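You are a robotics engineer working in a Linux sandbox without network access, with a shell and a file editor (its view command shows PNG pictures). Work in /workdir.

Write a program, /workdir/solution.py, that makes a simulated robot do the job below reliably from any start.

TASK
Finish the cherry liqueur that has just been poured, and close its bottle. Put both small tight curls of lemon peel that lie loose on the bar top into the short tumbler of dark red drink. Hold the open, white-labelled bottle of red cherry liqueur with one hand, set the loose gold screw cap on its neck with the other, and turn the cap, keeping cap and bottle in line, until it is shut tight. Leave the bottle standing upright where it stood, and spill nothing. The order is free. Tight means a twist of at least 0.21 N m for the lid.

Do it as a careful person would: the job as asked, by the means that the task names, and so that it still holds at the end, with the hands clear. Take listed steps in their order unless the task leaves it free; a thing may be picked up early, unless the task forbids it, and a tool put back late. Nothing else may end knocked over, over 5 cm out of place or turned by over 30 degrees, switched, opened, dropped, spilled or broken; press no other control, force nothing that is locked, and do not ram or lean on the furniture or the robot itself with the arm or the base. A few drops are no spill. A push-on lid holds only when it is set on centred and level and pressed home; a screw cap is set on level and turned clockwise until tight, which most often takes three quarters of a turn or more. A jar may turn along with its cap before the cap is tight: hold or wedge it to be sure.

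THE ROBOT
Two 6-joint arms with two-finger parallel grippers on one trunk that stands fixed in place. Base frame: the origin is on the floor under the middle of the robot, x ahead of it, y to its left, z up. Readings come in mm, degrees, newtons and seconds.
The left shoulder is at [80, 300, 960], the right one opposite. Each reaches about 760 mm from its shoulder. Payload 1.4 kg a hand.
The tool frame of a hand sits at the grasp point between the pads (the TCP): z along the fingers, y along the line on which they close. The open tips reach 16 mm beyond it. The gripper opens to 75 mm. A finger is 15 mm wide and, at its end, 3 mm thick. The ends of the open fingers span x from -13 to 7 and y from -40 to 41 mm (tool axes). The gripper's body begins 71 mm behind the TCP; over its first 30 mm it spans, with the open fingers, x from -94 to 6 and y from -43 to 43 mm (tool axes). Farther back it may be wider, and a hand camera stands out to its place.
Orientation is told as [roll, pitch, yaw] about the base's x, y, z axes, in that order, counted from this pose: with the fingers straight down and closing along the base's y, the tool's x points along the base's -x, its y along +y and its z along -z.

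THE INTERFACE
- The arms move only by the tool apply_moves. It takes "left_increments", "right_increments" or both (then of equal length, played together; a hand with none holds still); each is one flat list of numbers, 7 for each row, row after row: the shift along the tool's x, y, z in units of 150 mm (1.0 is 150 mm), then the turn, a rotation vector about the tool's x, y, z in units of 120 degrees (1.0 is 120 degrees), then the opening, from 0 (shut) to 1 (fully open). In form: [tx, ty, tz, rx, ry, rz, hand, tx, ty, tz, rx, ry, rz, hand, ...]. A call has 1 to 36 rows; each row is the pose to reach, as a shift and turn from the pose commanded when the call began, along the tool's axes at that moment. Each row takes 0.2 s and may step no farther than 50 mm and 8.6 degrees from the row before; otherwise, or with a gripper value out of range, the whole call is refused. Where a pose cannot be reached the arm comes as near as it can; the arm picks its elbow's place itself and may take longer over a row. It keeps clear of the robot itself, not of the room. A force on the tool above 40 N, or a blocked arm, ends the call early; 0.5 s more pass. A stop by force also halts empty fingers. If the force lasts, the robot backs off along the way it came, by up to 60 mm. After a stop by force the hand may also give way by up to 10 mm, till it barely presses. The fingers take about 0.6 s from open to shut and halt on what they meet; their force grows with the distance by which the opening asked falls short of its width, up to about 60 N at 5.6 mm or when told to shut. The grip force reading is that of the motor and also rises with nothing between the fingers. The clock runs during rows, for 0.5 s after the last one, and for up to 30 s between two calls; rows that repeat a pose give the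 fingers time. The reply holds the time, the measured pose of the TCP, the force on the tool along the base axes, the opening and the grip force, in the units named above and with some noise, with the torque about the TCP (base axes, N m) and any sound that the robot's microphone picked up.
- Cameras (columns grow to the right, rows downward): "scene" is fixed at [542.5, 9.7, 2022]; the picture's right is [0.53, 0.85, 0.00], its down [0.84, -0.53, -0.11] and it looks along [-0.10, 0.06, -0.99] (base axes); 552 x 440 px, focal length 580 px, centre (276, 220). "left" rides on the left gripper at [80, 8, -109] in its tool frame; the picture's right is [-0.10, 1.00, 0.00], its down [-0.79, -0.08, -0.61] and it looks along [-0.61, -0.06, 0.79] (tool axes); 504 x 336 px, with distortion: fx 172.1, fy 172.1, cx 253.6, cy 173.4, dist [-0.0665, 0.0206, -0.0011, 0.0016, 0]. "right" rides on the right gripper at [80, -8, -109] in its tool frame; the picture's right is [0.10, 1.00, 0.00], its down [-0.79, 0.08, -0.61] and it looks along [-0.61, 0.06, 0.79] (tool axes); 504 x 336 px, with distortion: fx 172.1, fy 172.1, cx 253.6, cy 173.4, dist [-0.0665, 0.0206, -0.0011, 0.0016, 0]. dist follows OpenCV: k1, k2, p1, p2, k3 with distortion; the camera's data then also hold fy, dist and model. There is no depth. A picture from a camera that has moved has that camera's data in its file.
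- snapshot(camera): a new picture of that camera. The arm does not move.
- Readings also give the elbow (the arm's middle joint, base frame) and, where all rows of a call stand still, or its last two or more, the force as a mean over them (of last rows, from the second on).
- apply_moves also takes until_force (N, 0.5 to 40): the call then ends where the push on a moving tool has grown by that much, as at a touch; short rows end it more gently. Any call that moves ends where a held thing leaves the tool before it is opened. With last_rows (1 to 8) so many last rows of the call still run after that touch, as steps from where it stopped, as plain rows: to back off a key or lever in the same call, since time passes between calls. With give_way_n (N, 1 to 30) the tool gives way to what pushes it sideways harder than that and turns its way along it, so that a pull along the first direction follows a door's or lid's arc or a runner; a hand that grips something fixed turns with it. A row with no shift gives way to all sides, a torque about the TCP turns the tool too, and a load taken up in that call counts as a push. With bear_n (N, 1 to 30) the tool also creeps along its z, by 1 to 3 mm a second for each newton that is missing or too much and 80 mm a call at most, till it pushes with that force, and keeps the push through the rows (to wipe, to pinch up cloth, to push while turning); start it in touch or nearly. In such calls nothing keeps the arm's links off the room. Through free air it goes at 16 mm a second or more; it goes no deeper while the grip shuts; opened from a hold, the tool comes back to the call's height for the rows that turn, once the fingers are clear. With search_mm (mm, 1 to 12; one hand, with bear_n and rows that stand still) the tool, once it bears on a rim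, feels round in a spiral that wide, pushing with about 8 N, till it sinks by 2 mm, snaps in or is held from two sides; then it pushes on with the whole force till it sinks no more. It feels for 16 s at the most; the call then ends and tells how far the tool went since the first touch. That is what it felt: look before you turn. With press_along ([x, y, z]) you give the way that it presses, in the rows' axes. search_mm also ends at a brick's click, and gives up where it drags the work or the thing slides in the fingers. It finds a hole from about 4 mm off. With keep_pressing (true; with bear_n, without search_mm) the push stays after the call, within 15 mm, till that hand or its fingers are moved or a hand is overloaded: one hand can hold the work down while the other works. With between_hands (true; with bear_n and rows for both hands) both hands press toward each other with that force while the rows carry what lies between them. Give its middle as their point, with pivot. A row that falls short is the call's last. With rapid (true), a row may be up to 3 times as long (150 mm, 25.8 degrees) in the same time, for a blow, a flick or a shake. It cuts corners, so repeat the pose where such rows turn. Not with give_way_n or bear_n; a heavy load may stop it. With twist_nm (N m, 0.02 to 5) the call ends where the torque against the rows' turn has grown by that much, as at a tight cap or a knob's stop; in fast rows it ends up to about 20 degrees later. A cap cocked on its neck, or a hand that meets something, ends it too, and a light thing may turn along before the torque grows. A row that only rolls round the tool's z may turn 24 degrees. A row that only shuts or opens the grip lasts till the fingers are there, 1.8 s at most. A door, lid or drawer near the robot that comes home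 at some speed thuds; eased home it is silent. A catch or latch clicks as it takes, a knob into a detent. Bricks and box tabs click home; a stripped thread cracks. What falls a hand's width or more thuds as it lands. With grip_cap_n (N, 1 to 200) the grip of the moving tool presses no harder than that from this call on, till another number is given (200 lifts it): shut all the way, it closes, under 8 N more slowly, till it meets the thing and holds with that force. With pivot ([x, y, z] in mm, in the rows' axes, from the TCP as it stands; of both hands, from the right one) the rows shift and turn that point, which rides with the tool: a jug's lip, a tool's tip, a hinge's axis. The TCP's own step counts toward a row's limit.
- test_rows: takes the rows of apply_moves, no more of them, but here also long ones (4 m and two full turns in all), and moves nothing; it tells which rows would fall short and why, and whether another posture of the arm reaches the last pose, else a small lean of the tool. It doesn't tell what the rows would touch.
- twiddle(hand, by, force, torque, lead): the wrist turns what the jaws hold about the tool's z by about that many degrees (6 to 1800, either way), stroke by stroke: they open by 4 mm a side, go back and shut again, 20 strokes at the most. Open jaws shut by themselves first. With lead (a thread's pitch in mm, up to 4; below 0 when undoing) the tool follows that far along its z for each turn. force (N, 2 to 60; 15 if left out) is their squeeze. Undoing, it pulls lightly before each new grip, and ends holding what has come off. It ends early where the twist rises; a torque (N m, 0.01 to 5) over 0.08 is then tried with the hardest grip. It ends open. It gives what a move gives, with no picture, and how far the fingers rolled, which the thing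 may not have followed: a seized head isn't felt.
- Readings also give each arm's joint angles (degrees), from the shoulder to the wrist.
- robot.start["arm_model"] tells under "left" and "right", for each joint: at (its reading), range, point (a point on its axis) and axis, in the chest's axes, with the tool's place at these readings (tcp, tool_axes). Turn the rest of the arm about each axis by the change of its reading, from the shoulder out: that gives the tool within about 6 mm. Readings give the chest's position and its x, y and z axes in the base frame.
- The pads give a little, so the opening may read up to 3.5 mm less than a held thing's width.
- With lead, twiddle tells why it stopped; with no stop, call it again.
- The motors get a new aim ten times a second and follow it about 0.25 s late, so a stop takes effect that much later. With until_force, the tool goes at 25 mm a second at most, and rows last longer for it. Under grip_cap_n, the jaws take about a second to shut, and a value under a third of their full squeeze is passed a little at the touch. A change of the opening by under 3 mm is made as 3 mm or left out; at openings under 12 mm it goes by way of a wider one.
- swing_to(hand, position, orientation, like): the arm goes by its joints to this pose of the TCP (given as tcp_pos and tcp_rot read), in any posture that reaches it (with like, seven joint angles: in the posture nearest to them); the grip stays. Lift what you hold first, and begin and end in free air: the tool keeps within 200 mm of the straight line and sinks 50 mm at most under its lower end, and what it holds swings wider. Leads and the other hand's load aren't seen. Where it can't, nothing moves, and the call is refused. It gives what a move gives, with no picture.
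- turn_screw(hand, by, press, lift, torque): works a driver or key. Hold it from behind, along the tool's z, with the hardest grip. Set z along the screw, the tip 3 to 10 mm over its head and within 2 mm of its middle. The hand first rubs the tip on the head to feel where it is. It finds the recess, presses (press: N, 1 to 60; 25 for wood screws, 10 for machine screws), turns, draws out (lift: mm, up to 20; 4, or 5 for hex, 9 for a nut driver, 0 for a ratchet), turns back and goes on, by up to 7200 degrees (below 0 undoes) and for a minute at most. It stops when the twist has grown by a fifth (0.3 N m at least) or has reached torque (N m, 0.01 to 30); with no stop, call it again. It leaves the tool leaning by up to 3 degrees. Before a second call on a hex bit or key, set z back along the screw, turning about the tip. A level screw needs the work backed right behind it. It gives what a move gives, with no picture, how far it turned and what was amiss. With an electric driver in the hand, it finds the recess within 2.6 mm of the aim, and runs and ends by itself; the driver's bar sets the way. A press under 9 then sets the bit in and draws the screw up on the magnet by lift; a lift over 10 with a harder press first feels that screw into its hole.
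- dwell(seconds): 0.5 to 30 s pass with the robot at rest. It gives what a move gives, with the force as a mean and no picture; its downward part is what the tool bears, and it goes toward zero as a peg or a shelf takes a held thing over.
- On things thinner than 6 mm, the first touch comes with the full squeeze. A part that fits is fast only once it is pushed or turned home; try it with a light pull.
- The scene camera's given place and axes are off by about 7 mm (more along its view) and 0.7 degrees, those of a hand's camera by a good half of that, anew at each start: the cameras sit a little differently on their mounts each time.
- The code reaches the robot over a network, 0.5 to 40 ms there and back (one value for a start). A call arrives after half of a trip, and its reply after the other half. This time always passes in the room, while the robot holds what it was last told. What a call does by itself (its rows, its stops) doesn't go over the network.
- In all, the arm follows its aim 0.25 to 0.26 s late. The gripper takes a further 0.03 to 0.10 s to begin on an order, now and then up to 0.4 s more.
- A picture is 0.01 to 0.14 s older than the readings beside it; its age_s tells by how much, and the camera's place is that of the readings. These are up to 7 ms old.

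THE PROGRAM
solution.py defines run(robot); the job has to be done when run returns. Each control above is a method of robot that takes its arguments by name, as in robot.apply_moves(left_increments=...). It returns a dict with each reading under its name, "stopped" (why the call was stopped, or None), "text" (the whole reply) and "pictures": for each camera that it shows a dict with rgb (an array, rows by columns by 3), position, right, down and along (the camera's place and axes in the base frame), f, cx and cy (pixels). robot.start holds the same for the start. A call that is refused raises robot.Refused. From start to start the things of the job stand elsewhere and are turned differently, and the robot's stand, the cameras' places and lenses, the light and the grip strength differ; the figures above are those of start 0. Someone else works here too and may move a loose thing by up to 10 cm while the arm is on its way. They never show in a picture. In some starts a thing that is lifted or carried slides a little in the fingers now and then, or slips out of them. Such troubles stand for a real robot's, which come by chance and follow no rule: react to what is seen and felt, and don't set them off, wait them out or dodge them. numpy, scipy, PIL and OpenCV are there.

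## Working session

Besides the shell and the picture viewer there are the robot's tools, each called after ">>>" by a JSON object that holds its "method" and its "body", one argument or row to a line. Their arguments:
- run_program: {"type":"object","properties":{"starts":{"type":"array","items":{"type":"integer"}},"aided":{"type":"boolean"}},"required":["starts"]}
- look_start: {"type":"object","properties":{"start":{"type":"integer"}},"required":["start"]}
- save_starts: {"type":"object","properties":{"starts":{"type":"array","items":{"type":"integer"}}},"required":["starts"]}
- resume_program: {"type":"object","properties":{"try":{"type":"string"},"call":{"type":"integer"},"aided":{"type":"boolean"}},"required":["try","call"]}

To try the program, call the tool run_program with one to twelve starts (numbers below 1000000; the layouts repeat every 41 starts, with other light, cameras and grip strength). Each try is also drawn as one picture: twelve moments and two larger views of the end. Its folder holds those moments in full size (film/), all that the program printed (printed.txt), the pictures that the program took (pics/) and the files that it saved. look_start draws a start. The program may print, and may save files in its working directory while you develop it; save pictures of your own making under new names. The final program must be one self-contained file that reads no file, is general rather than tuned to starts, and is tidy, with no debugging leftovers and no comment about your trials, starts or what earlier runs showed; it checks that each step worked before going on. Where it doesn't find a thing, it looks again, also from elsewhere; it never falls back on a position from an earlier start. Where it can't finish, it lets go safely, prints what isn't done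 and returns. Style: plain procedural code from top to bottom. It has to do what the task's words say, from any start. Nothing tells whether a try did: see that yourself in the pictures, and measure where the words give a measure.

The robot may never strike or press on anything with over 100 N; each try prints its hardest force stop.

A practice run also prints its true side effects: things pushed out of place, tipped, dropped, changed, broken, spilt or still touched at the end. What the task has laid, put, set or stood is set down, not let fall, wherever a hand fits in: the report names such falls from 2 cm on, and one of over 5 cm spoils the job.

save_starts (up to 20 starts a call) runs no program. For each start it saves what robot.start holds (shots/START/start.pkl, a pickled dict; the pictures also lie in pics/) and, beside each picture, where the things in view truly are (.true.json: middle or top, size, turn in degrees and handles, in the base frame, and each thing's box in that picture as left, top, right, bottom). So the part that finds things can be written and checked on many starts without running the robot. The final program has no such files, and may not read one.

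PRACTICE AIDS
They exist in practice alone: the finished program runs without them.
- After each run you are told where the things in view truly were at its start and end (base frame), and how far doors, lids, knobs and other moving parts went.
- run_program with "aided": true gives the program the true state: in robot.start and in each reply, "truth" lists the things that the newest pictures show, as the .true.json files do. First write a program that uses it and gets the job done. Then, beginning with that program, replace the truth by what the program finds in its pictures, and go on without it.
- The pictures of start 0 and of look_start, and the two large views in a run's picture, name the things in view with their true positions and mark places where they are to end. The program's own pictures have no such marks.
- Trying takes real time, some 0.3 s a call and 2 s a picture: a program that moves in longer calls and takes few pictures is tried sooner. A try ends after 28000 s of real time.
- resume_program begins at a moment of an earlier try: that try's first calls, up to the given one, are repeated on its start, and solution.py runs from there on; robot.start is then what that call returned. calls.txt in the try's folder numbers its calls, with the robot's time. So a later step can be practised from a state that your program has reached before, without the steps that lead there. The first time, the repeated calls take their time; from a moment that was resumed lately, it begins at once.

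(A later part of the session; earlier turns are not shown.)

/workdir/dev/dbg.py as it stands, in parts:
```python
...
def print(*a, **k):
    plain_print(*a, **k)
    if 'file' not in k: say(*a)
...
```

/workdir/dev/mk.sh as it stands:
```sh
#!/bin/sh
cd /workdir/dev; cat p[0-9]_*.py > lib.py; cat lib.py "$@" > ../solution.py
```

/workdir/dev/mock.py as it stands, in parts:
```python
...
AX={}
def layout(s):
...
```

```bash
cd /workdir/dev; cat p6_*.py p7_*.py
```

```text
# --------------------------------------------------------------- grip planning

NO_PLAN = {"cost": np.inf}


def cheapest(plans):
    return min(plans, key=lambda plan: plan["cost"], default=NO_PLAN)


def plan_approach(hand, places, point, poses, costs, opening, least, ample, distance=60.0, **options):
    """The best straight approach that brings a point of the tool to one of places.

    poses holds the candidates' yaw, pitch, roll and the slope that the hand comes down on.
    """
    yaw, pitch, roll, slope = np.broadcast_arrays(*poses)
    axes = aim(yaw, pitch, roll)
    back = (turn(2, yaw) @ turn(1, slope))[..., 0] * -distance
    steps = np.linspace(1, 0, 4)[:, None] * back[:, None]
    paths = solve_joints(hand, (places - axes @ point)[:, None] + steps, axes[:, None])
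    strain = np.maximum(32 - paths[..., 2], 0) + np.maximum(np.abs(paths[..., 4] - 90) - 60, 0)
    best, cost = choose(hand, paths, costs + 0.3 * strain.max(-1), opening, least, ample, **options)
    if best is None:
        return NO_PLAN
    return {"cost": cost, "hand": hand, "path": paths[best], "opening": opening,
            "yaw": yaw[best], "pitch": pitch[best], "roll": roll[best]}


def plan_pinch(hand, name, place, pitches=range(5, 81, 5), rolls=(0,), axis=None, ignore=(), **options):
    """A fingertip grip on a curl or the cap at place; axis is the heading of a curl's axis."""
    swing, pitch, roll, slope = grid(range(-90, 91, 6), pitches, rolls, (90, 45))
    yaw = bearing(hand, place) + swing
    closing = aim(yaw, pitch, roll)[..., 1]
    tilt = np.degrees(np.arcsin(np.abs(closing[:, 2])))
    costs = 0.06 * np.abs(swing) + 0.15 * np.abs(pitch - 25) + 0.05 * np.abs(roll) + tilt + 3 * (slope < 90)
    if axis is not None:
        costs += np.interp((axis - heading(closing)) % 180, *CURL_GRIP_COST.T)
    height, opening = (CAP_HEIGHT / 2, CAP_OPENING) if name == "cap" else (CURL_RADIUS, CURL_OPENING)
    level = tilt < 10
    return plan_approach(hand, at_height(place, height), PINCH_POINT,
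                         (yaw[level], pitch[level], roll[level], slope[level]), costs[level],
                         opening, 2, 16, ignore=("bar", name, *ignore), **options)


def plan_curl_pinch(hand, name, place, **options):
    return plan_pinch(hand, name, place, rolls=(0, -10, 10, -20, 20, -50, 50, -90, 90),
                      axis=world["curl_axes"][name], **options)


def plan_side_grip(hand, place, pitch, **options):
    """A grip on the standing cap from the side, as needed to turn it on the neck."""
    swing, slope = grid(range(-70, 71, 10), (45, 75, 20))
    return plan_approach(hand, at_height(place, CAP_HEIGHT / 2), CAP_POINT,
                         (bearing(hand, place) + swing, pitch, 0, slope),
                         0.06 * np.abs(swing) + 0.05 * np.abs(slope - 45), CAP_OPENING, 6, 16,
                         ignore=("bar", "cap"), **options)


def plan_release(hand, opening, **options):
    """The lowest pose in the tumbler's mouth at which the fingers can let go of a curl."""
    tumbler = world["things"]["tumbler"]
    swing, pitch, height, ahead, slope = grid(range(-60, 61, 15), range(5, 96, 10), range(50, 121, 7),
                                              (-10, 0, 10), (90, 45))
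    yaw = bearing(hand, tumbler) + swing
    places = at_height(tumbler + ahead[:, None] * direction(yaw), height)
    costs = 0.3 * (height - 50) + 0.05 * np.abs(swing) + 0.3 * np.abs(ahead) + 2 * (slope < 90)
    return plan_approach(hand, places, PINCH_POINT, (yaw, pitch, 0, slope), costs, opening, 7, 11, **options)


def free_spots(name, depths, radius):
    """Places on the strip with room for the named thing."""
    normal = direction(world["bar_heading"])
    depth, across = grid(depths, np.arange(-450, 451, 40))
    spots = BAR_Z * UP + (world["bar_edge"] + depth)[:, None] * normal + across[:, None] * np.cross(UP, normal)
    return spots[room_at(name, spots) > radius]


def room_at(name, spots):
    """Distance from spots to the nearest other thing."""
    gaps = [length((spots - place)[..., :2]) - (40 if other in ("bottle", "tumbler") else CAP_RADIUS)
            for other, place in world["things"].items() if other != name]
    return np.min(gaps, axis=0)


def plan_relay(name, depths, plan_next, things=None):
    """How to move a small thing to a spot where plan_next(spot) finds a grip on it."""
    place = world["things"][name]
    picks = [plan_pinch(hand, name, place, [pitch], things=things) for hand in HANDS for pitch in (15, 25, 35, 45)]
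    if name != "cap":
        picks += [plan_curl_pinch(hand, name, place) for hand in HANDS]
    spots = free_spots(name, depths, 45)
    spots = sorted(((plan_next(spot)["cost"] + 0.02 * length(spot - place), spot) for spot in spots),
                   key=lambda pair: pair[0])
    best = NO_PLAN
    for cost, spot in spots:
        for pick in picks:
            if cost + pick["cost"] < best["cost"]:
                pitches = [pick["pitch"]] if name == "cap" else range(5, 81, 5)
                put = plan_pinch(pick["hand"], name, spot, pitches, things=things)
                best = cheapest([best, {**pick, "cost": cost + pick["cost"] + put["cost"], "spot": spot}])
    return best


def plan_neck_grip(hand, place, yaws, costs, **options):
    yaw, pitch = grid(yaws, (100, 108, 92))
    things = {**world["things"], "bottle": place}
    return plan_approach(hand, at_height(place, NECK_GRIP_HEIGHT), NECK_POINT, (yaw, pitch, 0, 0),
                         np.repeat(costs, 3) + 0.2 * np.abs(pitch - 100), NECK_OPENING, 6, 12,
                         distance=70.0, things=things, **options)


def carry_line(hand, start, end, yaws, pitch, lift, share):
    """Joints for the gripped neck at each share of its way, on which the hand turns through yaws."""
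    axes = aim(yaws[0] + share * (yaws[1] - yaws[0]), pitch)
    places = at_height(start + share[:, None] * (end - start), NECK_GRIP_HEIGHT + lift)
    return solve_joints(hand, places - axes @ NECK_POINT, axes)


def plan_carry(hand, spot, twist):
    """How to move the bottle to spot, turning it by about twist."""
    place = world["things"]["bottle"]
    if room_at("bottle", np.linspace(place, spot, 20)).min() < min(50, room_at("bottle", place) - 1):
        return NO_PLAN
    best = NO_PLAN
    for swing in (0, -15, 15, -30, 30, -45, 45):
        yaw = bearing(hand, place) + swing
        grip = plan_neck_grip(hand, place, [yaw], [0.1 * abs(swing)])
        if grip["cost"] < best["cost"]:
            changes = np.arange(-60.0, 61, 10)
            put = plan_neck_grip(hand, spot, yaw + twist + changes, 0.25 * np.abs(changes))
            if grip["cost"] + put["cost"] < best["cost"]:
                line = carry_line(hand, place, spot, (yaw, put["yaw"]), grip["pitch"], 20, np.linspace(0, 1, 12))
                if choose(hand, line[None], np.zeros(1), 25, 10, 10, ignore=("bottle",))[0] is not None:
                    best = {**grip, "cost": grip["cost"] + put["cost"], "end_yaw": put["yaw"]}
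    return best


def turning_poses(hand, place, yaws, pitch, height, point=CAP_POINT):
    axes = aim(yaws, pitch)
    return solve_joints(hand, at_height(place, height) - axes @ point, axes)


def plan_strokes(hand, place, pitch, partner):
    """The widest run of yaws, from high to low, through which the hand can turn the cap on the neck."""
    yaws = bearing(hand, place) + np.arange(90.0, -91, -5)
    poses = turning_poses(hand, place, yaws, pitch, SEATED_HEIGHT)
    hovers = turning_poses(hand, place, yaws, pitch, HOVER_HEIGHT)
    good = in_range(hand, poses) & in_range(hand, hovers) & (np.abs(poses[:, 4] - 90) < 70)
    things = {**world["things"], "bottle": place}
    good[good] = clearance(hand, poses[good], CAP_OPENING, things=things, partner=partner) >= 3
    runs = np.split(yaws, np.flatnonzero(np.diff(good)) + 1)[int(not good[0])::2]
    return max(runs, key=len, default=yaws[:0])


def plan_station(turner, place):
    """How the other hand holds the bottle at place while the turner screws the cap on."""
    holder = OTHER[turner]
    away = np.arange(-30.0, 61, 10)
    hold = plan_neck_grip(holder, place, bearing(holder, place) - SIDE[holder] * away,
                          0.15 * np.abs(away - 40), ignore=(turner,))
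    if hold is NO_PLAN:
        return NO_PLAN
    plans = []
    for pitch in (72, 80):
        yaws = plan_strokes(turner, place, pitch, hold["path"][-1])
        if len(yaws) >= 7:
            cost = hold["cost"] + 500 / min(5 * len(yaws), 90) + 0.2 * (80 - pitch)
            plans.append({"cost": cost, "turner": turner, "hold": hold, "pitch": pitch, "place": place})
    return cheapest(plans)


def plan_cap_fetch(station):
    """The turner's side grip on the cap, or else the move that brings the cap within such a grip."""
    things = {**world["things"], "bottle": station["place"]}

    def side_grip(place):
        holder = station["hold"]["hand"]
        if SIDE[holder] * (bearing(holder, place) - bearing(holder, station["place"])) > 0:
            return NO_PLAN
        return plan_side_grip(station["turner"], place, station["pitch"], things=things,
                              partner=station["hold"]["path"][-1])

    direct = side_grip(world["things"]["cap"]) if "cap" in world["things"] else {"cost": 0}
    return direct if direct is not NO_PLAN else plan_relay("cap", (55,), side_grip, things)


def plan_capping():
    """Where to cap the bottle and with which hands; it is moved only if that helps much."""
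    place = world["things"]["bottle"]
    stations = []
    for spot in [place, *free_spots("bottle", (50, 85, 120, 160), 60)]:
        effort = 0 if spot is place else 25 + 0.03 * length(spot - place)
        stations += [{**station, "cost": station["cost"] + effort}
                     for station in (plan_station(turner, spot) for turner in HANDS) if station is not NO_PLAN]
    best = NO_PLAN
    for station in sorted(stations, key=lambda plan: plan["cost"]):
        if station["cost"] + 8 >= best["cost"]:
            break
        carry = {"cost": 0}
        if station["place"] is not place:
            carry = cheapest([plan_carry(hand, station["place"], 0) for hand in HANDS])
        if station["cost"] + 0.3 * carry["cost"] < best["cost"]:
            cost = station["cost"] + 0.3 * carry["cost"] + 0.5 * plan_cap_fetch(station)["cost"]
            best = cheapest([best, {**station, "cost": cost, "carry": carry}])
    return best


# -------------------------------------------------------------------- looking

def require(condition, trouble):
    if not condition:
        raise RuntimeError(trouble)


def take_view(camera):
    """A new picture, with the camera's place corrected as far as it is known."""
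    view = make_view(camera, world["robot"].snapshot(camera=camera)["pictures"][camera])
    view["arms"] = {hand: read_joints(hand) for hand in HANDS}
    view["openings"] = {hand: arms[hand]["opening"] for hand in HANDS}
    view["mount"] = view["place"], view["axes"]
    if camera in HANDS:
        tool, frame = motor_pose(camera, view["arms"][camera])
        view["mount"] = (view["place"] + arms[camera]["shift"] - tool) @ frame, view["axes"] @ frame
    view["place"], view["axes"] = camera_pose(view, world["errors"][camera])
    prepare(view)
    return view


def survey():
    """Pictures of the bar from both hands in varied poses, and from the scene camera."""
    world["free_depth"] = 0.0
    views = []
    for hand in HANDS:
        for wish in SURVEY:
            goal = front_pose(hand, *wish)
            if goal is not None and travel(hand, goal):
                views.append(take_view(hand))
        park(hand)
    return views + [take_view("scene")]


def learn_cameras(views):
    for hand in HANDS:
        own = [view for view in views if view["camera"] == hand]
        require(len(own) >= 3, f"the {hand} hand has no room to look round")
        arms[hand]["gripper"] = find_gripper(hand, own)
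    calibrate(views, np.zeros((0, 3)), (8, 6, 4, 3, 2))
    marks = [place for place, owners in yellow_things(views, 13) if len(owners) >= 4]
    calibrate(views, np.reshape(marks, (-1, 3)), (8, 5, 3, 2, 2))
    world["bar_edge"] = find_mat(views, [world["bar_heading"]],
                                 world["bar_edge"] + np.arange(-40.0, 41), (3, 6))[1]
    world["calibrated"] = True


def find_things(views):
    """Note where the bottle, the tumbler and the loose cap and curls are."""
    things, places = world["things"], strip_places()
    for name in ("bottle", "tumbler"):
        things[name], score = find_glass(name, views, places)
        require(score > 0.25, f"the {name} is not in sight")
        places = places[length(places - things[name]) > 62]
    loose = [(at_height(place, 0), [views[index] for index in owners])
             for place, owners in yellow_things(views) if len(owners) >= 4]
    things = {name: things[name] for name in ("bottle", "tumbler")}
    for index, (place, showing) in enumerate(sorted(loose, key=lambda pair: -cap_likeness(*pair))):
        if index == 0 and cap_likeness(place, showing) > 0.58:
            things["cap"] = place
        else:
            things[f"curl {index}"] = place
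            world["curl_axes"][f"curl {index}"] = fit_curl(showing, place)[0]
    world["things"] = things
    world["free_depth"] = max(STRIP_DEPTH + 25, *(depth_on_bar(place) + 30 for place in things.values()))


def in_line_of_sight(hand, name, cameras, target):
    """Whether neither glass nor the other arm stands between each of cameras and target."""
    line = target + np.linspace(0.05, 1, 20)[:, None] * (cameras - target)[..., None, :]
    gaps = [thing_distance(other, world["things"][other], line) for other in ("bottle", "tumbler") if other != name]
    centres, radii = arm_spheres(OTHER[hand], aimed_joints(OTHER[hand]), arms[OTHER[hand]]["opening"])
    gaps.append((length(line[..., None, :] - centres[::3]) - radii[::3]).min(-1))
    return np.min(gaps, axis=(0, -1)) > 12


def plan_look(hand, name, yaw):
    """Joints from which the hand's camera sees a thing from close by, about along yaw."""
    distance, slope, below = LOOKS.get(name, LOOKS["small"])
    swing, farther, flatter, lower = grid(range(-75, 76, 15), (0, 35, 70, 110), (0, 10, 20, -10), (0, 10, -10))
    target = at_height(world["things"][name], 10)
    cameras = target - (distance + farther)[:, None] * (turn(2, yaw + swing) @ turn(1, slope - flatter))[..., 0]
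    axes = aim(yaw + swing, 90 - CAMERA_TILT - (slope - flatter) + below + lower)
    poses = solve_joints(hand, cameras - axes @ (CAMERA_PLACE * [1, SIDE[hand], 1]), axes)
    costs = 0.15 * np.abs(swing) + 0.1 * farther + 0.4 * np.abs(flatter) + 0.25 * np.abs(lower)
    poses[~in_line_of_sight(hand, name, cameras, target) | (slope - flatter < 10)] = np.nan
    best, _ = choose(hand, poses[:, None], costs, arms[hand]["opening"], 15, 30)
    return None if best is None else poses[best]


def locate(name, view):
    """Where the view shows a thing, near its noted place; None if it is not there."""
    place = world["things"][name]
    if name in ("bottle", "tumbler"):
        nearby = place + np.column_stack(grid(range(-12, 13, 4), range(-12, 13, 4), [0]))
        found, score = find_glass(name, [view], nearby)
        return place if score > 0.2 and length(found - place) < 13 else None
    if not len(view["blobs"]):
        return None
    spot = nearest_blob(view, place, CAP_HEIGHT / 2)
    if name != "cap":
        axis, spot = fit_curl([view], place)
        if abs((axis - world["curl_axes"][name] + 90) % 180 - 90) > 25:
            return None
    return spot if length(spot - place) < 14 else None


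def look_at(hand, name, yaw):
    """Make sure of a thing's place with the camera of the hand that is to go there."""
    goal = plan_look(hand, name, yaw)
    if goal is None or not travel(hand, goal):
        return
    place = locate(name, take_view(hand))
    require(place is not None, f"the {name} is no longer where it was")
    world["things"][name] = place
```

```bash
cd /workdir/dev; cat p8_*.py p9_*.py
```

```text
# ------------------------------------------------------------ picking, placing

def move(hand, path, step=40.0):
    stopped = follow(hand, path, step)
    require(not stopped, f"the {hand} hand was stopped: {stopped}")


def come_near(plan):
    """Go to the start of a planned approach."""
    require(plan is not NO_PLAN, "no way was found for the hand")
    require(travel(plan["hand"], plan["path"][0]), f"the {plan['hand']} hand did not get through")


def reach(plan):
    """Follow a planned approach and settle at its end."""
    come_near(plan)
    hand = plan["hand"]
    arms[hand]["way_out"] = tool_pose(hand, plan["path"][0])[0]
    move(hand, plan["path"], step=12)
    require(not settle(hand, plan["path"][-1]), f"the {hand} hand met something")


def withdraw(hand):
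    """Take the hand back out of the place where it has been working."""
    goal, arms[hand]["way_out"] = arms[hand]["way_out"], None
    if goal is not None:
        path = straight(hand, goal)
        path = path[np.logical_and.accumulate(in_range(hand, path))]
        if len(path):
            follow(hand, path, step=15)


def leave_neck(hand):
    """Open the fingers that hold the neck, or the cap on it, and draw them straight back."""
    release(hand, NECK_OPENING)
    place, axes = tool_pose(hand, aimed_joints(hand))
    arms[hand]["way_out"] = place - 65 * direction(heading(axes[:, 2]))
    withdraw(hand)


def width(hand):
    return world["reply"][hand + "_gripper_width"]


def holds(hand):
    """Whether the fingers are as far apart as their load should keep them."""
    _, least, most = GRIPS[arms[hand]["load"].split()[0]]
    return least < width(hand) < most


def grasp(hand, name, force=None):
    arms[hand]["load"] = name
    set_grip(hand, 0, force or GRIPS[name.split()[0]][0])
    require(holds(hand), f"the fingers missed the {name}")


def release(hand, opening):
    set_grip(hand, opening)
    arms[hand]["load"] = arms[hand]["source"] = None


def pick(plan, name):
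    """Take up a curl or the cap, going by a last look at it from close by."""
    come_near(plan)
    hand = plan["hand"]
    set_grip(hand, plan["opening"])
    world["tag"] = "near " + name
    place = locate(name, take_view(hand))
    require(place is not None, f"the {name} is no longer where it was")
    places, axes = tool_pose(hand, plan["path"])
    plan = {**plan, "path": solve_joints(hand, places + place - world["things"][name], axes)}
    world["things"][name] = place
    reach(plan)
    grasp(hand, name)
    note(hand, "held " + name)
    arms[hand]["source"] = plan, world["things"].pop(name)
    withdraw(hand)
    require(holds(hand), f"the {name} slipped out of the fingers")


def put(plan, spot):
    reach(plan)
    hand = plan["hand"]
    name = arms[hand]["load"]
    require(holds(hand), f"the {name} slipped out of the fingers")
    release(hand, plan["opening"])
    world["things"][name] = spot
    withdraw(hand)


def relay(plan, name):
    """Move a small thing to the planned spot, where it is easier to take."""
    hand = plan["hand"]
    park(OTHER[hand])
    pick(plan, name)
    put(plan_pinch(hand, name, plan["spot"], [plan["pitch"]]), plan["spot"])


def let_go():
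    """Put back what the hands still carry, open them and draw them out of the work."""
    for hand in sorted(HANDS, key=lambda hand: arms[hand]["load"] == "bottle"):
        arm = arms[hand]
        if arm["load"] and arm["source"] and holds(hand):
            withdraw(hand)
            put(*arm["source"])
        elif arm["load"] and not arm["source"] and true_pose(hand)[0][2] > BAR_Z + 150:
            leave_neck(hand)
        else:
            if arm["load"]:
                release(hand, CURL_OPENING)
            withdraw(hand)


# ------------------------------------------------------------------ the curls

def loose_curls():
    return [name for name in world["things"] if name.startswith("curl")]


def plan_curl(name):
    """The pinch on a curl by a hand that also reaches the tumbler, or else a move to a better spot."""
    releases = {hand: plan_release(hand, 34, ignore=(OTHER[hand],))["cost"] for hand in HANDS}

    def best_pinch(place):
        pinches = [plan_curl_pinch(hand, name, place, ignore=(OTHER[hand],)) for hand in HANDS if releases[hand] < np.inf]
        return cheapest([{**pinch, "cost": pinch["cost"] + releases[pinch["hand"]]}
                         for pinch in pinches if pinch is not NO_PLAN])

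    direct = best_pinch(world["things"][name])
    return direct if direct is not NO_PLAN else plan_relay(name, (60, 110), best_pinch)


def add_curl():
    plan = cheapest([{**plan_curl(name), "name": name} for name in loose_curls()])
    require(plan["cost"] < np.inf, "a curl is out of reach")
    hand, name = plan["hand"], plan["name"]
    if "spot" in plan:
        return relay(plan, name)
    park(OTHER[hand])
    set_grip(hand, CURL_OPENING)
    look_at(hand, "tumbler", bearing(hand, world["things"]["tumbler"]))
    pick(plan_curl_pinch(hand, name, world["things"][name]), name)
    plan = plan_release(hand, width(hand) + 10)
    come_near(plan)
    note(hand, "near tumbler")
    reach(plan)
    note(hand, "in tumbler")
    require(holds(hand), "the curl slipped out of the fingers")
    release(hand, plan["opening"])
    shake(hand, aimed_joints(hand))
    withdraw(hand)
    note(hand, "released")
    world["curls_added"] += 1


# ----------------------------------------------------------------- the bottle

def take_neck(planner):
    """Grip the bottle's neck as planner() finds best. Returns that grip."""
    plan = planner()
    require(plan is not NO_PLAN, "the bottle cannot be held")
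    hand = plan["hand"]
    park(OTHER[hand])
    set_grip(hand, FULL_OPENING)
    look_at(hand, "bottle", plan["yaw"])
    set_grip(hand, NECK_OPENING)
    come_near(plan)
    note(hand, "near bottle")
    reach(plan)
    grasp(hand, "bottle")
    return plan


def carry_bottle(spot, twist):
    """Lift the bottle a little and stand it on spot, turned by about twist.

    The soft arm is aimed as much higher as the weight pulls it down. It must not come
    to rest so far from its aim, so the whole way is one call.
    """
    start = world["things"]["bottle"]
    plan = take_neck(lambda: cheapest([plan_carry(hand, spot, twist) for hand in HANDS]))
    hand, yaws = plan["hand"], (plan["yaw"], plan["end_yaw"])
    if world["home"] is None:
        world["home"] = start
    rows = np.arange(1, 35)
    borne = np.clip(np.minimum(rows, 34 - rows) / 6, 0, 1)
    line = carry_line(hand, start, spot, yaws, plan["pitch"], CARRY_LIFT * borne, np.clip((rows - 7) / 19, 0, 1))
    trim = aimed_joints(hand) - plan["path"][-1]
    move(hand, line + trim + sag(hand, line, BOTTLE_WEIGHT * borne[:, None]) + rocking(0.5 * borne), step=45)
    require(holds(hand), "the bottle slipped out of the fingers")
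    shake(hand, aimed_joints(hand))
    world["things"]["bottle"] = spot
    world["bottle_turn"] += yaws[1] - yaws[0]
    leave_neck(hand)


# -------------------------------------------------------------------- the cap

def cap_middle(hand):
    place, axes = true_pose(hand)
    return place + axes @ CAP_POINT


def seat_cap(hand, neck, yaw, pitch):
    """Lower the cap onto the rim and feel round in a spiral till it sinks. Returns the neck's place."""
    def pose(place, height):
        return turning_poses(hand, place, yaw, pitch, height)

    require(not settle(hand, pose(neck, RIM_HEIGHT + 8), 1.0), "the cap met something")
    trim = aimed_joints(hand) - pose(neck, RIM_HEIGHT + 8)
    move(hand, pose(neck, RIM_HEIGHT + np.linspace(8, -7, 20)) + trim + rocking(np.full(20, 0.6)))
    for part in np.arange(1, 181).reshape(-1, 12) / 36:
        if cap_middle(hand)[2] < BAR_Z + RIM_HEIGHT - 3.5:
            break
        spiral = neck + (3.6 * np.sqrt(part) + 1.2 * part)[:, None] * direction(560 * part ** 0.75)
        move(hand, pose(spiral, RIM_HEIGHT - 7) + trim + rocking(np.full(12, 0.6)))
    require(cap_middle(hand)[2] < BAR_Z + RIM_HEIGHT - 3.5, "the cap did not find the neck")
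    for _ in range(3):
        shake(hand, pose(neck, SEATED_HEIGHT - 6) + trim)
        neck = at_height(cap_middle(hand), 0)
    require(holds(hand) and abs(cap_middle(hand)[2] - BAR_Z - SEATED_HEIGHT) < 5, "the cap does not sit on the neck")
    arms[hand]["source"] = None
    return neck


def twist_between(turner):
    """The clockwise twist that the turner puts on the cap and the other hand bears."""
    reply = world["reply"]
    return (reply[turner + "_moment"][2] - reply[OTHER[turner] + "_moment"][2]) / 2


def tighten_cap(hand, neck, yaws, pitch):
    """Turn the cap stroke by stroke, till it has withstood the full twist in two grips running."""
    def pose(yaw, height):
        return turning_poses(hand, neck, yaw, pitch, height)

    free, tight_grips, turned = [], 0, 0.0
    while tight_grips < 2:
        require(turned < 1000, "the cap turns without getting tight")
        release(hand, CAP_OPENING - 8)
        move(hand, pose(np.linspace(heading(true_pose(hand)[1][:, 2]), yaws[0], 8), SEATED_HEIGHT))
        settle(hand, pose(yaws[0], SEATED_HEIGHT - 1))
        trim = aimed_joints(hand) - pose(yaws[0], SEATED_HEIGHT - 1)
        grasp(hand, "cap", force=200)
        hard = 0
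        for yaw in np.arange(yaws[0] - 10, yaws[-1] - 1, -10):
            move(hand, pose(np.linspace(yaw + 10, yaw, 4)[1:], SEATED_HEIGHT - 4) + trim)
            require(holds(hand) and holds(OTHER[hand]), "a hand lost its hold")
            turned += 10
            if len(free) < 6:
                free.append(twist_between(hand))
            twist = twist_between(hand) - np.median(free)
            hard = hard + 1 + (twist > 1.4 * TIGHT_TWIST) if twist > TIGHT_TWIST else 0
            trace(hand, turned)
            if hard >= 2:
                break
        tight_grips = tight_grips + 1 if hard >= 2 else 0
    world["tight"] = True


def close_bottle(station):
    """Hold the bottle where it stands, and with the other hand set the cap on and screw it down."""
    turner, holder, pitch = station["turner"], OTHER[station["turner"]], station["pitch"]
    take_neck(lambda: station["hold"])
    neck = station["place"]
    yaws = plan_strokes(turner, neck, pitch, None)[:19]
    require(len(yaws) >= 5, "there is no room to turn the cap")
    if "cap" in world["things"]:
        pick(plan_side_grip(turner, world["things"]["cap"], pitch), "cap")
        yaw, slope = grid(yaws, (60, 30, 10))
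        plan = plan_approach(turner, at_height(neck, HOVER_HEIGHT), CAP_POINT, (yaw, pitch, 0, slope),
                             0.05 * np.abs(yaw - bearing(turner, neck)) - 0.04 * slope, 32, 5, 12, distance=50.0)
        reach(plan)
        note(turner, "hover")
        require(holds(turner), "the cap slipped out of the fingers")
        neck = seat_cap(turner, neck, plan["yaw"], pitch)
    else:
        reach(plan_approach(turner, at_height(neck, SEATED_HEIGHT), CAP_POINT, (yaws, pitch, 0, 0),
                            np.abs(yaws - np.median(yaws)), CAP_OPENING, 3, 3))
    tighten_cap(turner, neck, yaws, pitch)
    leave_neck(turner)
    leave_neck(holder)


# -------------------------------------------------------------------- the job

def look_round():
    for hand in HANDS:
        park(hand)
        set_grip(hand, FULL_OPENING)
    views = survey()
    if not world["calibrated"]:
        learn_cameras(views)
    find_things(views)


def undone():
    """What is still to do, by the last look round."""
    astray = world["home"] is not None and length(world["things"]["bottle"] - world["home"]) > 20
    left = {"the curls are not both in the drink": loose_curls() or world["curls_added"] < 2,
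            "the cap is not on tight": "cap" in world["things"] or not world["tight"],
            "the bottle is not back in its place": astray}
    return [task for task, open_still in left.items() if open_still]


def work():
    """Go on with the job, up to where it needs a new look round."""
    while loose_curls():
        add_curl()
    if "cap" in world["things"] or not world["tight"]:
        station = plan_capping()
        require(station is not NO_PLAN, "no way was found to cap the bottle")
        if station["place"] is not world["things"]["bottle"]:
            return carry_bottle(station["place"], 0)
        fetch = plan_cap_fetch(station)
        if "spot" in fetch:
            relay(fetch, "cap")
        close_bottle(station)
    if world["home"] is not None and length(world["things"]["bottle"] - world["home"]) > 20:
        carry_bottle(world["home"], -world["bottle_turn"])


def run(robot):
    begin(robot)
    world["bar_heading"], world["bar_edge"] = find_bar(make_view("scene", robot.start["pictures"]["scene"]))
    for hand in HANDS:
        leave_start(hand)
    for _ in range(8):
        try:
            let_go()
            look_round()
            if not undone():
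                print("Done.")
                return
            work()
        except (RuntimeError, robot.Refused) as trouble:
            print("Trouble:", trouble)
    let_go()
    print("Not done:", "; ".join(undone()))
```

```bash
cd /workdir/dev; cat dbg.py logs.py mock.py t34.py t35.py t40.py
```

```text
# ======== DEBUG
import pickle, time
np.set_printoptions(suppress=True, precision=1, linewidth=220)
NAMES = {'liqueur bottle': 'bottle', 'tumbler': 'tumbler', 'lid': 'cap', 'lemon twist': 'curl'}
LOG = []; CALLS = [0]; LAST = {}; DETAIL = open('detail.txt', 'w')
def say(*a): print(f"[{CALLS[0]} {world['reply']['clock']:.0f}]", *a, file=DETAIL, flush=True)
plain_print = print
def print(*a, **k):
    plain_print(*a, **k)
    if 'file' not in k: say(*a)
def truths(r):
    T = {}
    for x in r.get('truth', []):
        if x['name'] in NAMES: T.setdefault(NAMES[x['name']], []).append(np.array(x['centre'] + [x['yaw'], x['tilt']]))
    return T
def truth_now(camera='scene'): return truths(world['robot'].snapshot(camera=camera))
class Counting:
    def __init__(s, robot): s.robot = robot; s.start = robot.start; s.Refused = robot.Refused; s.last = None
    def apply_moves(s, **k): CALLS[0] += 1; return s.robot.apply_moves(**k)
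    def dwell(s, **k): CALLS[0] += 1; return s.robot.dwell(**k)
    def snapshot(s, **k):
        CALLS[0] += 1; s.last = s.robot.snapshot(**k)
        for n, L in truths(s.last).items():
            for t in L:
                old = LAST.setdefault(n, [])
                if not old or min(length((t - o)[:3]) + 0.5 * abs(t[4] - o[4]) for o in old) > 5:
                    say('   TRUTH', n, t); old.append(t)
        return s.last
def keep(view, **k):
    v = {a: b for a, b in view.items() if a in ('camera', 'lens', 'distortion', 'place', 'axes', 'arms', 'openings', 'mount')}
    v['rgb'] = view['rgb'].astype(np.uint8)
    v['state'] = pickle.dumps((arms, {a: b for a, b in world.items() if a not in ('robot', 'reply')}))
    v.update(k, call=CALLS[0])
    with open('log.pkl', 'ab') as f: pickle.dump(v, f)
plain_view = take_view
def take_view(camera):
    v = plain_view(camera); v['truth'] = truths(world['robot'].last); keep(v, tag=world.get('tag', ''), truth=v['truth']); return v
def tagged(f, tag):
    def g(*a, **k):
        world['tag'] = tag(*a); say(world['tag'])
        try: return f(*a, **k)
        finally: world['tag'] = ''
    return g
survey = tagged(survey, lambda *a: 'survey'); look_at = tagged(look_at, lambda h, n, *a: 'look ' + n)
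note = tagged(lambda hand, tag: take_view(hand), lambda h, t: t)
def nearest(name, p):
    T = LAST.get(name.split()[0], [])
    return (p - min(T[-3:], key=lambda t: length((t[:3] - p)[:2]))[:3])[:2] if T and p is not None else p
plain_locate = locate
def locate(name, view, *a):
    p = plain_locate(name, view, *a); say('  locate', name, view['camera'], 'err', nearest(name, p), 'old', nearest(name, world['things'][name])); return p
plain_find = find_things
def find_things(views):
    plain_find(views); say('  found', {n: nearest(n, p).round().tolist() for n, p in world['things'].items()})
plain_grasp = grasp
def grasp(hand, name, **k):
    try: plain_grasp(hand, name, **k)
    finally: say('  grasp', name, hand, 'w', width(hand), 'F', world['reply'][hand + '_gripper_force'], 'tcp', true_pose(hand)[0])
plain_follow = follow
def follow(hand, path, step=40.0, **options):
    r = plain_follow(hand, path, step, **options)
    if r: say('  STOP', hand, r[:90])
    return r
plain_seat = seat_cap
def seat_cap(hand, neck, *a):
    c = CALLS[0]; n = plain_seat(hand, neck, *a); say('  seated', CALLS[0] - c, 'calls, shift', n - neck, 'height', cap_middle(hand)[2] - 920); note(hand, 'seated'); return n
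def trace(hand, turned):
    r = world['reply']; say('    turn', turned, 'M %.2f %.2f' % (r[hand + '_moment'][2], r[OTHER[hand] + '_moment'][2]), width(hand), cap_middle(hand))
plain_run = run
def run(robot): plain_run(Counting(robot))
def resume(robot, run, call):
    f = open(f'/workdir/runs/{run}/log.pkl', 'rb')
    while True:
        v = pickle.load(f)
        if v['call'] == call: break
    a, w = pickle.loads(v['state']); arms.update(a); world.update(w, robot=Counting(robot)); CALLS[0] = call; world['reply'] = world['robot'].dwell(seconds=0.5)
from lib import *
import lib,pickle,glob,sys
np.set_printoptions(suppress=True,precision=1,linewidth=220)
def log(run):
    f=open(glob.glob(f'/workdir/runs/{run}/log.pkl')[0],'rb');L=[]
    while True:
        try: L.append(pickle.load(f))
        except EOFError: return L[0] if isinstance(L[0],list) else L
def restore(v):
    a,w=pickle.loads(v['state'] if isinstance(v['state'],bytes) else pickle.dumps(v['state']));arms.clear();arms.update(a);world.clear();world.update(w)
    v=dict(v);v['rgb']=v['rgb'].astype(np.float32);v['shade']=np.log(v['rgb'].mean(-1)+12);prepare(v);return v
def draw(v,sc=1.5,marks=True,gain=1.0):
    im=cv2.resize(np.clip(v['rgb']*gain,0,255).astype(np.uint8),None,fx=sc,fy=sc,interpolation=cv2.INTER_CUBIC)
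    def pts(P,c):
        for p in project(v,P).reshape(-1,2):
            if np.isfinite(p).all(): cv2.circle(im,tuple(((p+.5)*sc-.5).round().astype(int).tolist()),int(sc>2),c,-1)
    if marks:
      for n,L in v['truth'].items():
        for t in L:
            if n=='tumbler':
                for r,h in ((34,0),(39,92),(32,22)): pts(ring(v,t[:3],r,h,np.arange(0,360,10)),(0,255,0))
            if n=='bottle':
                for r,h in ((36,0),(12.5,253),(12.5,190)): pts(ring(v,t[:3],r,h,np.arange(0,360,15)),(0,255,0))
    if v['camera']!='scene': im=im[::-1,::-1].copy()
    cv2.putText(im,v['tag']+' '+v['camera'],(4,14),0,0.5,(0,255,0),1);return im
def sheet(name,ims,cols):
    H=max(i.shape[0] for i in ims);W=max(i.shape[1] for i in ims)
    ims=[cv2.copyMakeBorder(i,0,H-i.shape[0],0,W-i.shape[1],0) for i in ims]
    while len(ims)%cols: ims.append(ims[0]*0)
    cv2.imwrite('/workdir/pics/'+name+'.png',np.vstack([np.hstack(ims[i:i+cols]) for i in range(0,len(ims),cols)])[...,::-1])
def crop(v,centre,half,sc=5,gain=1.6,marks=True):
    im=draw(v,sc,marks,gain);p=(project(v,centre)+.5)*sc
    if v['camera']!='scene': p=np.array(im.shape[1::-1])-p
    half=np.array(half)*sc
    return cv2.getRectSubPix(im,tuple((2*half).astype(int).tolist()),tuple(p.tolist()))
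"""kinematic mock: runs the program's logic with perfect perception"""
import lib,json,pickle,sys,time
from lib import *
from fake import truth,Fake
np.set_printoptions(suppress=True,precision=0,linewidth=200)
AX={}
def layout(s):
    T=truth(s)
    for s2 in (s+41,s+82,s+123):
        try: T+=[x for x in truth(s2) if not any(x['centre']==y['centre'] for y in T)]
        except FileNotFoundError: pass
    dr=[x for x in json.load(open(f'/workdir/shots/{s}/pics/000_scene.true.json'))['things'] if 'drawer' in x['name']]
    edge=np.array(dr[0]['handles'][0])@-np.array(dr[0]['axis'])+25;R={};k=1
    for x in T:
        n={'liqueur bottle':'bottle','tumbler':'tumbler','lid':'cap','lemon twist':'curl'}.get(x['name'])
        if n=='curl': n+=' %d'%k;k+=1;AX[n]=x['yaw']
        if n=='cap' and x['centre'][2]>940: continue
        if n: R[n]=np.array(x['centre'],float)
    if 'cap' not in R: R['cap']=np.array([edge+120,250,931])
    R['bottle'][2]=920+190
    return 45.0 if s==25 else 0.0,edge,R
class Mock(Fake):
    Refused=ValueError
    def __init__(s,n):
        Fake.__init__(s,n);s.head,s.edge,s.T=layout(n);s.held={};s.gap=(99,'');s.twist=0;s.floor=0
    def apply_moves(s,left_increments=None,right_increments=None,**k):
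        h='left' if left_increments is not None else 'right';inc=np.reshape(left_increments or right_increments,(-1,7))
        assert len(inc)<=36 and np.isfinite(inc).all()
        d=np.diff(np.vstack([np.zeros(7),inc]),axis=0);assert length(d[:,:3]).max()*150<=50 and length(d[:,3:6]).max()*120<=8.7,d
        if getattr(s,'lift',0): s.r=dict(s.r);s.r[s.lh+'_tcp_pos']=s.r[s.lh+'_tcp_pos']-[0,0,s.lift];s.lift=0
        s.lh=h;n0=len(s.log);R0=true_pose(h)[1];r=Fake.apply_moves(s,left_increments,right_increments);r['text']='';r['stopped']=None;r['clock']=s.rows*.2+s.calls*.5;r.setdefault('left_moment',np.zeros(3));r.setdefault('right_moment',np.zeros(3))
        Q=np.array([q for _,q in s.log[n0:]]);assert ((Q>JOINT_LOW-4)&(Q<JOINT_HIGH+4)).all(),Q.round()
        p,R=tool_pose(h,Q[-1]+flex(Q[-1]));r[h+'_moment']=np.zeros(3)
        if inc[-1,6]>0:
            n=s.held.pop(h,[''])[0]
            if n.startswith('curl'): s.T[n][2]=930
        elif h not in s.held:
            n=min(s.T,key=lambda n:length(s.T[n]-p))
            if length(s.T[n]-p)<15: s.held[h]=n,(s.T[n]-p)@R
        if h in s.held:
            n,o=s.held[h];s.T[n]=p+R@o;r[h+'_gripper_width']={'bottle':24,'cap':31}.get(n,20)
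            if n=='cap' and length((s.T[n]-s.T['bottle'])[:2])<8: s.T[n][2]=max(s.T[n][2],920+247)
            s.floor+=int((depth_on_bar(tool_pose(h,Q)[0])<10).sum())
            if n=='cap' and length((s.T[n]-s.T['bottle'])[:2])<5 and s.T[n][2]<920+255:
                s.twist-=heading((R@R0.T)[:,0])
                if s.twist>300 and k.get('twist_nm'): r['stopped']='twist';r['text']='twist'
                r[h+'_moment']=np.array([0,0,.8 if s.twist>300 else .1])
        return r
def install(r):
    def refresh(*a):
        world['things']={n:at_height(p,0) for n,p in r.T.items() if n in('bottle','tumbler') or (p[2]<945 and length((p-r.T['tumbler'])[:2])>40)}
        world['curl_axes']=dict(AX)
        world['free_depth']=max(305,*(depth_on_bar(p)+30 for p in world['things'].values()))
    lib.find_bar=lambda v:(r.head,r.edge);lib.learn_cameras=lambda v:None;lib.note=lib.trace=lambda *a:None;lib.find_things=refresh
    lib.cap_middle=lambda h:np.maximum(true_pose(h)[0]+true_pose(h)[1]@CAP_POINT,[-1e4,-1e4,920+249])
    lib.take_view=lambda c:{'camera':c}
    lib.locate=lambda name,*a:world['things'][name]
from mock import *
from multiprocessing import Pool
import io,contextlib,traceback
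def one(s):
    r=Mock(s);install(r);b=r.T['bottle'].copy();t=time.time();out=io.StringIO();n=[0]
    plain=lib.__dict__.setdefault('plain_survey',lib.survey)
    def survey(): n[0]+=1;return plain()
    lib.survey=survey
    with contextlib.redirect_stdout(out):
        try: lib.run(r)
        except Exception: print(traceback.format_exc()[-700:])
    return f"{s} surveys {n[0]} calls {r.calls} t {r.rows*.2+r.calls*.5:.0f} cpu {time.time()-t:.0f} floor {r.floor} b {(r.T['bottle']-b)[:2]} turn {world['bottle_turn']:.0f} "+' | '.join(dict.fromkeys(out.getvalue().splitlines()))
with Pool(2) as p:
    for l in p.imap(one,map(int,sys.argv[1:]) if sys.argv[1:] else range(41)): print(l,flush=True)
from mock import *
import traceback
s=int(sys.argv[1]);r=Mock(s);install(r)
def require(c,t):
    if not c:
        print(t,[f.name for f in traceback.extract_stack()[2:-1]],r.T,r.held.keys(),[true_pose(h)[0] for h in HANDS],[width(h) for h in HANDS]);sys.exit()
lib.require=require
pr=lib.route
def route(h,g):
    p=pr(h,g)
    if p is None: print('no route',h,aimed_joints(h),g,tool_pose(h,g)[0],clearance(h,np.array([aimed_joints(h),g]),arms[h]['opening']))
    return p
lib.route=route
lib.run(r)
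from mock import *
from multiprocessing import Pool
def one(s):
    r=Mock(s);install(r)
    begin(r);world['bar_heading'],world['bar_edge']=r.head,r.edge
    for hand in HANDS: leave_start(hand); park(hand)
    lib.find_things();out=f'{s}:'
    rel={h:plan_release(h,26,ignore=(OTHER[h],))['cost'] for h in HANDS}
    for n in loose_curls():
        p=world['things'][n];P=[plan_curl_pinch(h,n,p,ignore=(OTHER[h],)) for h in HANDS]
        out+=' |'
        for h,q in zip(HANDS,P):
            if q is not NO_PLAN:
                c=aim(q['yaw'],q['pitch'],q['roll'])[:,1];out+=f" {h[0]}{'' if rel[h]<np.inf else '(norel)'} c{q['cost']:.0f} p{q['pitch']:.0f} rel{(AX[n]-heading(c))%180:.0f} t{np.degrees(np.arcsin(abs(c[2]))):.0f}"
        if min(q['cost']+(0 if rel[h]<np.inf else np.inf) for h,q in zip(HANDS,P))>14: out+=f' <<< {p[:2]} {AX[n]}'
    return out
with Pool(2) as p:
    for l in p.map(one,range(41)): print(l) if '<<<' in l else None
```

```bash
cd /workdir/dev; sh mk.sh dbg.py; timeout 560 python t34.py 2>&1 | cut -c1-220
```

```text
0 surveys 2 calls 170 t 329 cpu 8 floor 0 b [0. 0.] turn 0 Done.
1 surveys 3 calls 215 t 422 cpu 6 floor 0 b [0. 0.] turn -10 Done.
2 surveys 2 calls 167 t 313 cpu 4 floor 0 b [0. 0.] turn 0 Done.
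3 surveys 3 calls 219 t 424 cpu 5 floor 0 b [ 0. -0.] turn 0 Done.
4 surveys 2 calls 166 t 318 cpu 6 floor 11 b [0. 0.] turn 0 Done.
5 surveys 8 calls 291 t 580 cpu 9 floor 0 b [-128.   23.] turn 0 Trouble: the bottle cannot be held | Not done: the bottle is not back in its place
6 surveys 2 calls 171 t 318 cpu 5 floor 0 b [0. 0.] turn 0 Done.
7 surveys 2 calls 175 t 325 cpu 3 floor 0 b [0. 0.] turn 0 Done.
8 surveys 2 calls 167 t 315 cpu 4 floor 0 b [0. 0.] turn 0 Done.
9 surveys 2 calls 171 t 326 cpu 4 floor 0 b [0. 0.] turn 0 Done.
10 surveys 3 calls 215 t 417 cpu 5 floor 0 b [-0. -0.] turn 0 Done.
11 surveys 3 calls 215 t 417 cpu 4 floor 0 b [-0. -0.] turn 0 Done.
12 surveys 2 calls 171 t 330 cpu 4 floor 0 b [0. 0.] turn 0 Done.
13 surveys 2 calls 171 t 316 cpu 3 floor 0 b [0. 0.] turn 0 Done.
14 surveys 2 calls 179 t 332 cpu 5 floor 0 b [0. 0.] turn 0 Done.
15 surveys 3 calls 211 t 416 cpu 5 floor 0 b [-0. -0.] turn 0 Done.
16 surveys 3 calls 210 t 416 cpu 6 floor 0 b [ 0. -0.] turn -20 Done.
17 surveys 2 calls 167 t 322 cpu 5 floor 0 b [0. 0.] turn 0 Done.
18 surveys 3 calls 211 t 410 cpu 5 floor 0 b [-0. -0.] turn 0 Done.
19 surveys 8 calls 165 t 322 cpu 9 floor 0 b [0. 0.] turn 0 Trouble: a curl is out of reach | Not done: the curls are not both in the drink; the cap is not on tight
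20 surveys 2 calls 179 t 330 cpu 4 floor 0 b [0. 0.] turn 0 Done.
21 surveys 2 calls 163 t 318 cpu 4 floor 0 b [0. 0.] turn 0 Done.
22 surveys 8 calls 284 t 553 cpu 7 floor 0 b [ 0. -0.] turn 0 Not done: the curls are not both in the drink
23 surveys 3 calls 215 t 412 cpu 6 floor 0 b [-0. -0.] turn 0 Done.
24 surveys 3 calls 215 t 420 cpu 5 floor 0 b [-0. -0.] turn 0 Done.
25 surveys 3 calls 212 t 427 cpu 8 floor 0 b [-0. -0.] turn 20 Done.
26 surveys 3 calls 211 t 410 cpu 6 floor 0 b [ 0. -0.] turn 0 Done.
27 surveys 2 calls 167 t 316 cpu 4 floor 0 b [0. 0.] turn 0 Done.
28 surveys 4 calls 237 t 459 cpu 6 floor 0 b [0. 0.] turn 0 Trouble: the bottle cannot be held | Done.
29 surveys 8 calls 277 t 558 cpu 32 floor 0 b [0. 0.] turn 0 Trouble: the left hand did not get through | Not done: the curls are not both in the drink; the cap is not on tight
30 surveys 2 calls 168 t 331 cpu 9 floor 0 b [0. 0.] turn 0 Done.
31 surveys 2 calls 167 t 310 cpu 5 floor 0 b [0. 0.] turn 0 Done.
32 surveys 3 calls 211 t 409 cpu 6 floor 0 b [-0. -0.] turn 0 Done.
33 surveys 8 calls 182 t 356 cpu 15 floor 7 b [0. 0.] turn 0 Trouble: no way was found to cap the bottle | Not done: the cap is not on tight
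34 surveys 3 calls 210 t 417 cpu 8 floor 0 b [-0. -0.] turn 0 Done.
35 surveys 2 calls 167 t 312 cpu 4 floor 0 b [0. 0.] turn 0 Done.
36 surveys 3 calls 215 t 419 cpu 6 floor 0 b [-0. -0.] turn 0 Done.
37 surveys 2 calls 167 t 313 cpu 4 floor 0 b [0. 0.] turn 0 Done.
38 surveys 2 calls 171 t 324 cpu 5 floor 0 b [0. 0.] turn 0 Done.
39 surveys 2 calls 166 t 319 cpu 5 floor 0 b [0. 0.] turn 0 Done.
40 surveys 2 calls 175 t 326 cpu 4 floor 0 b [0. 0.] turn 0 Done.
```

```bash
cd /workdir/dev; for s in 5 19 28 29 33; do echo == $s; python t35.py $s 2>&1 | cut -c1-700; done; python - <<'E'
from mock import *
for s in (5,19,22,28,29,30,33):
    h,e,R=layout(s);print(s,h,round(e),{k:(v[:2].round().tolist(),AX.get(k)) for k,v in R.items()})
E
```

```text
== 5
the bottle cannot be held ['work', 'carry_bottle', 'take_neck'] {'curl 1': array([493., -92., 930.]), 'tumbler': array([493., -92., 966.]), 'curl 2': array([493., -92., 930.]), 'bottle': array([ 540.,   30., 1110.]), 'cap': array([ 540.,   30., 1167.])} dict_keys([]) [array([ 516.,   95., 1109.]), array([ 511.,  -30., 1165.])] [np.float64(60.0), np.float64(60.0)]
== 19
a curl is out of reach ['work', 'add_curl'] {'curl 1': array([ 789., -206.,  928.]), 'tumbler': array([ 722., -109.,  966.]), 'curl 2': array([ 722., -109.,  930.]), 'bottle': array([ 615.,   36., 1110.]), 'cap': array([650., 200., 931.])} dict_keys([]) [array([ 380.,  360., 1050.]), array([ 675., -122., 1065.])] [np.float64(75.0), np.float64(30.0)]
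== 28
the bottle cannot be held ['work', 'carry_bottle', 'take_neck'] {'curl 1': array([616.,  68., 930.]), 'tumbler': array([616.,  68., 966.]), 'curl 2': array([616.,  68., 930.]), 'bottle': array([ 565.,  190., 1110.]), 'cap': array([ 565.,  190., 1167.])} dict_keys([]) [array([ 500.,  204., 1165.]), array([ 546.,  124., 1109.])] [np.float64(60.0), np.float64(60.0)]
== 29
no route left [-19. -19. 105.  72.  78. -27.] [46. 33. 66. 24. 91.  1.] [ 474. -126. 1036.] [143.  28.]
no route left [ 20.  46.  48.  50.  60. -35.] [45. 34. 63. 18. 90. -0.] [ 498. -138. 1065.] [27. 33.]
the left hand did not get through ['work', 'add_curl', 'come_near'] {'curl 1': array([ 532., -172.,  930.]), 'tumbler': array([ 532., -172.,  966.]), 'curl 2': array([567.,  42., 970.]), 'bottle': array([ 486.,   -1., 1110.]), 'cap': array([550., 300., 931.])} dict_keys(['left']) [array([565.,  46., 976.]), array([ 280., -360., 1050.])] [20, np.float64(30.0)]
== 33
no way was found to cap the bottle ['work'] {'curl 1': array([572., -24., 930.]), 'tumbler': array([572., -24., 966.]), 'curl 2': array([572., -24., 930.]), 'bottle': array([ 684.,  -20., 1110.]), 'cap': array([600., 150., 931.])} dict_keys([]) [array([ 330.,  360., 1050.]), array([ 567.,  -27., 1076.])] [np.float64(75.0), np.float64(30.0)]
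5 0.0 380 {'curl 1': ([493.0, -255.0], -5.0), 'tumbler': ([493.0, -92.0], None), 'curl 2': ([546.0, 1.0], -39.0), 'bottle': ([668.0, 7.0], None), 'cap': ([500.0, 250.0], None)}
19 0.0 530 {'curl 1': ([789.0, -206.0], 117.0), 'tumbler': ([722.0, -109.0], None), 'curl 2': ([623.0, -186.0], 25.0), 'bottle': ([615.0, 36.0], None), 'cap': ([650.0, 200.0], None)}
22 0.0 480 {'tumbler': ([593.0, -107.0], None), 'curl 1': ([575.0, -55.0], -1.0), 'bottle': ([706.0, 22.0], None), 'cap': ([600.0, 250.0], None)}
28 0.0 480 {'curl 1': ([491.0, -105.0], -157.0), 'tumbler': ([616.0, 68.0], None), 'curl 2': ([561.0, 49.0], 55.0), 'bottle': ([756.0, 113.0], None), 'cap': ([600.0, 300.0], None)}
29 0.0 430 {'curl 1': ([637.0, -277.0], 110.0), 'tumbler': ([532.0, -172.0], None), 'curl 2': ([585.0, 3.0], 77.0), 'bottle': ([486.0, -1.0], None), 'cap': ([550.0, 300.0], None)}
30 0.0 380 {'curl 1': ([612.0, -98.0], -145.0), 'tumbler': ([500.0, -72.0], None), 'curl 2': ([492.0, 154.0], -162.0), 'bottle': ([428.0, 136.0], None), 'cap': ([500.0, 250.0], None)}
33 0.0 480 {'curl 1': ([490.0, -138.0], -175.0), 'tumbler': ([572.0, -24.0], None), 'curl 2': ([537.0, -205.0], -87.0), 'bottle': ([684.0, -20.0], None), 'cap': ([600.0, 150.0], None)}
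```

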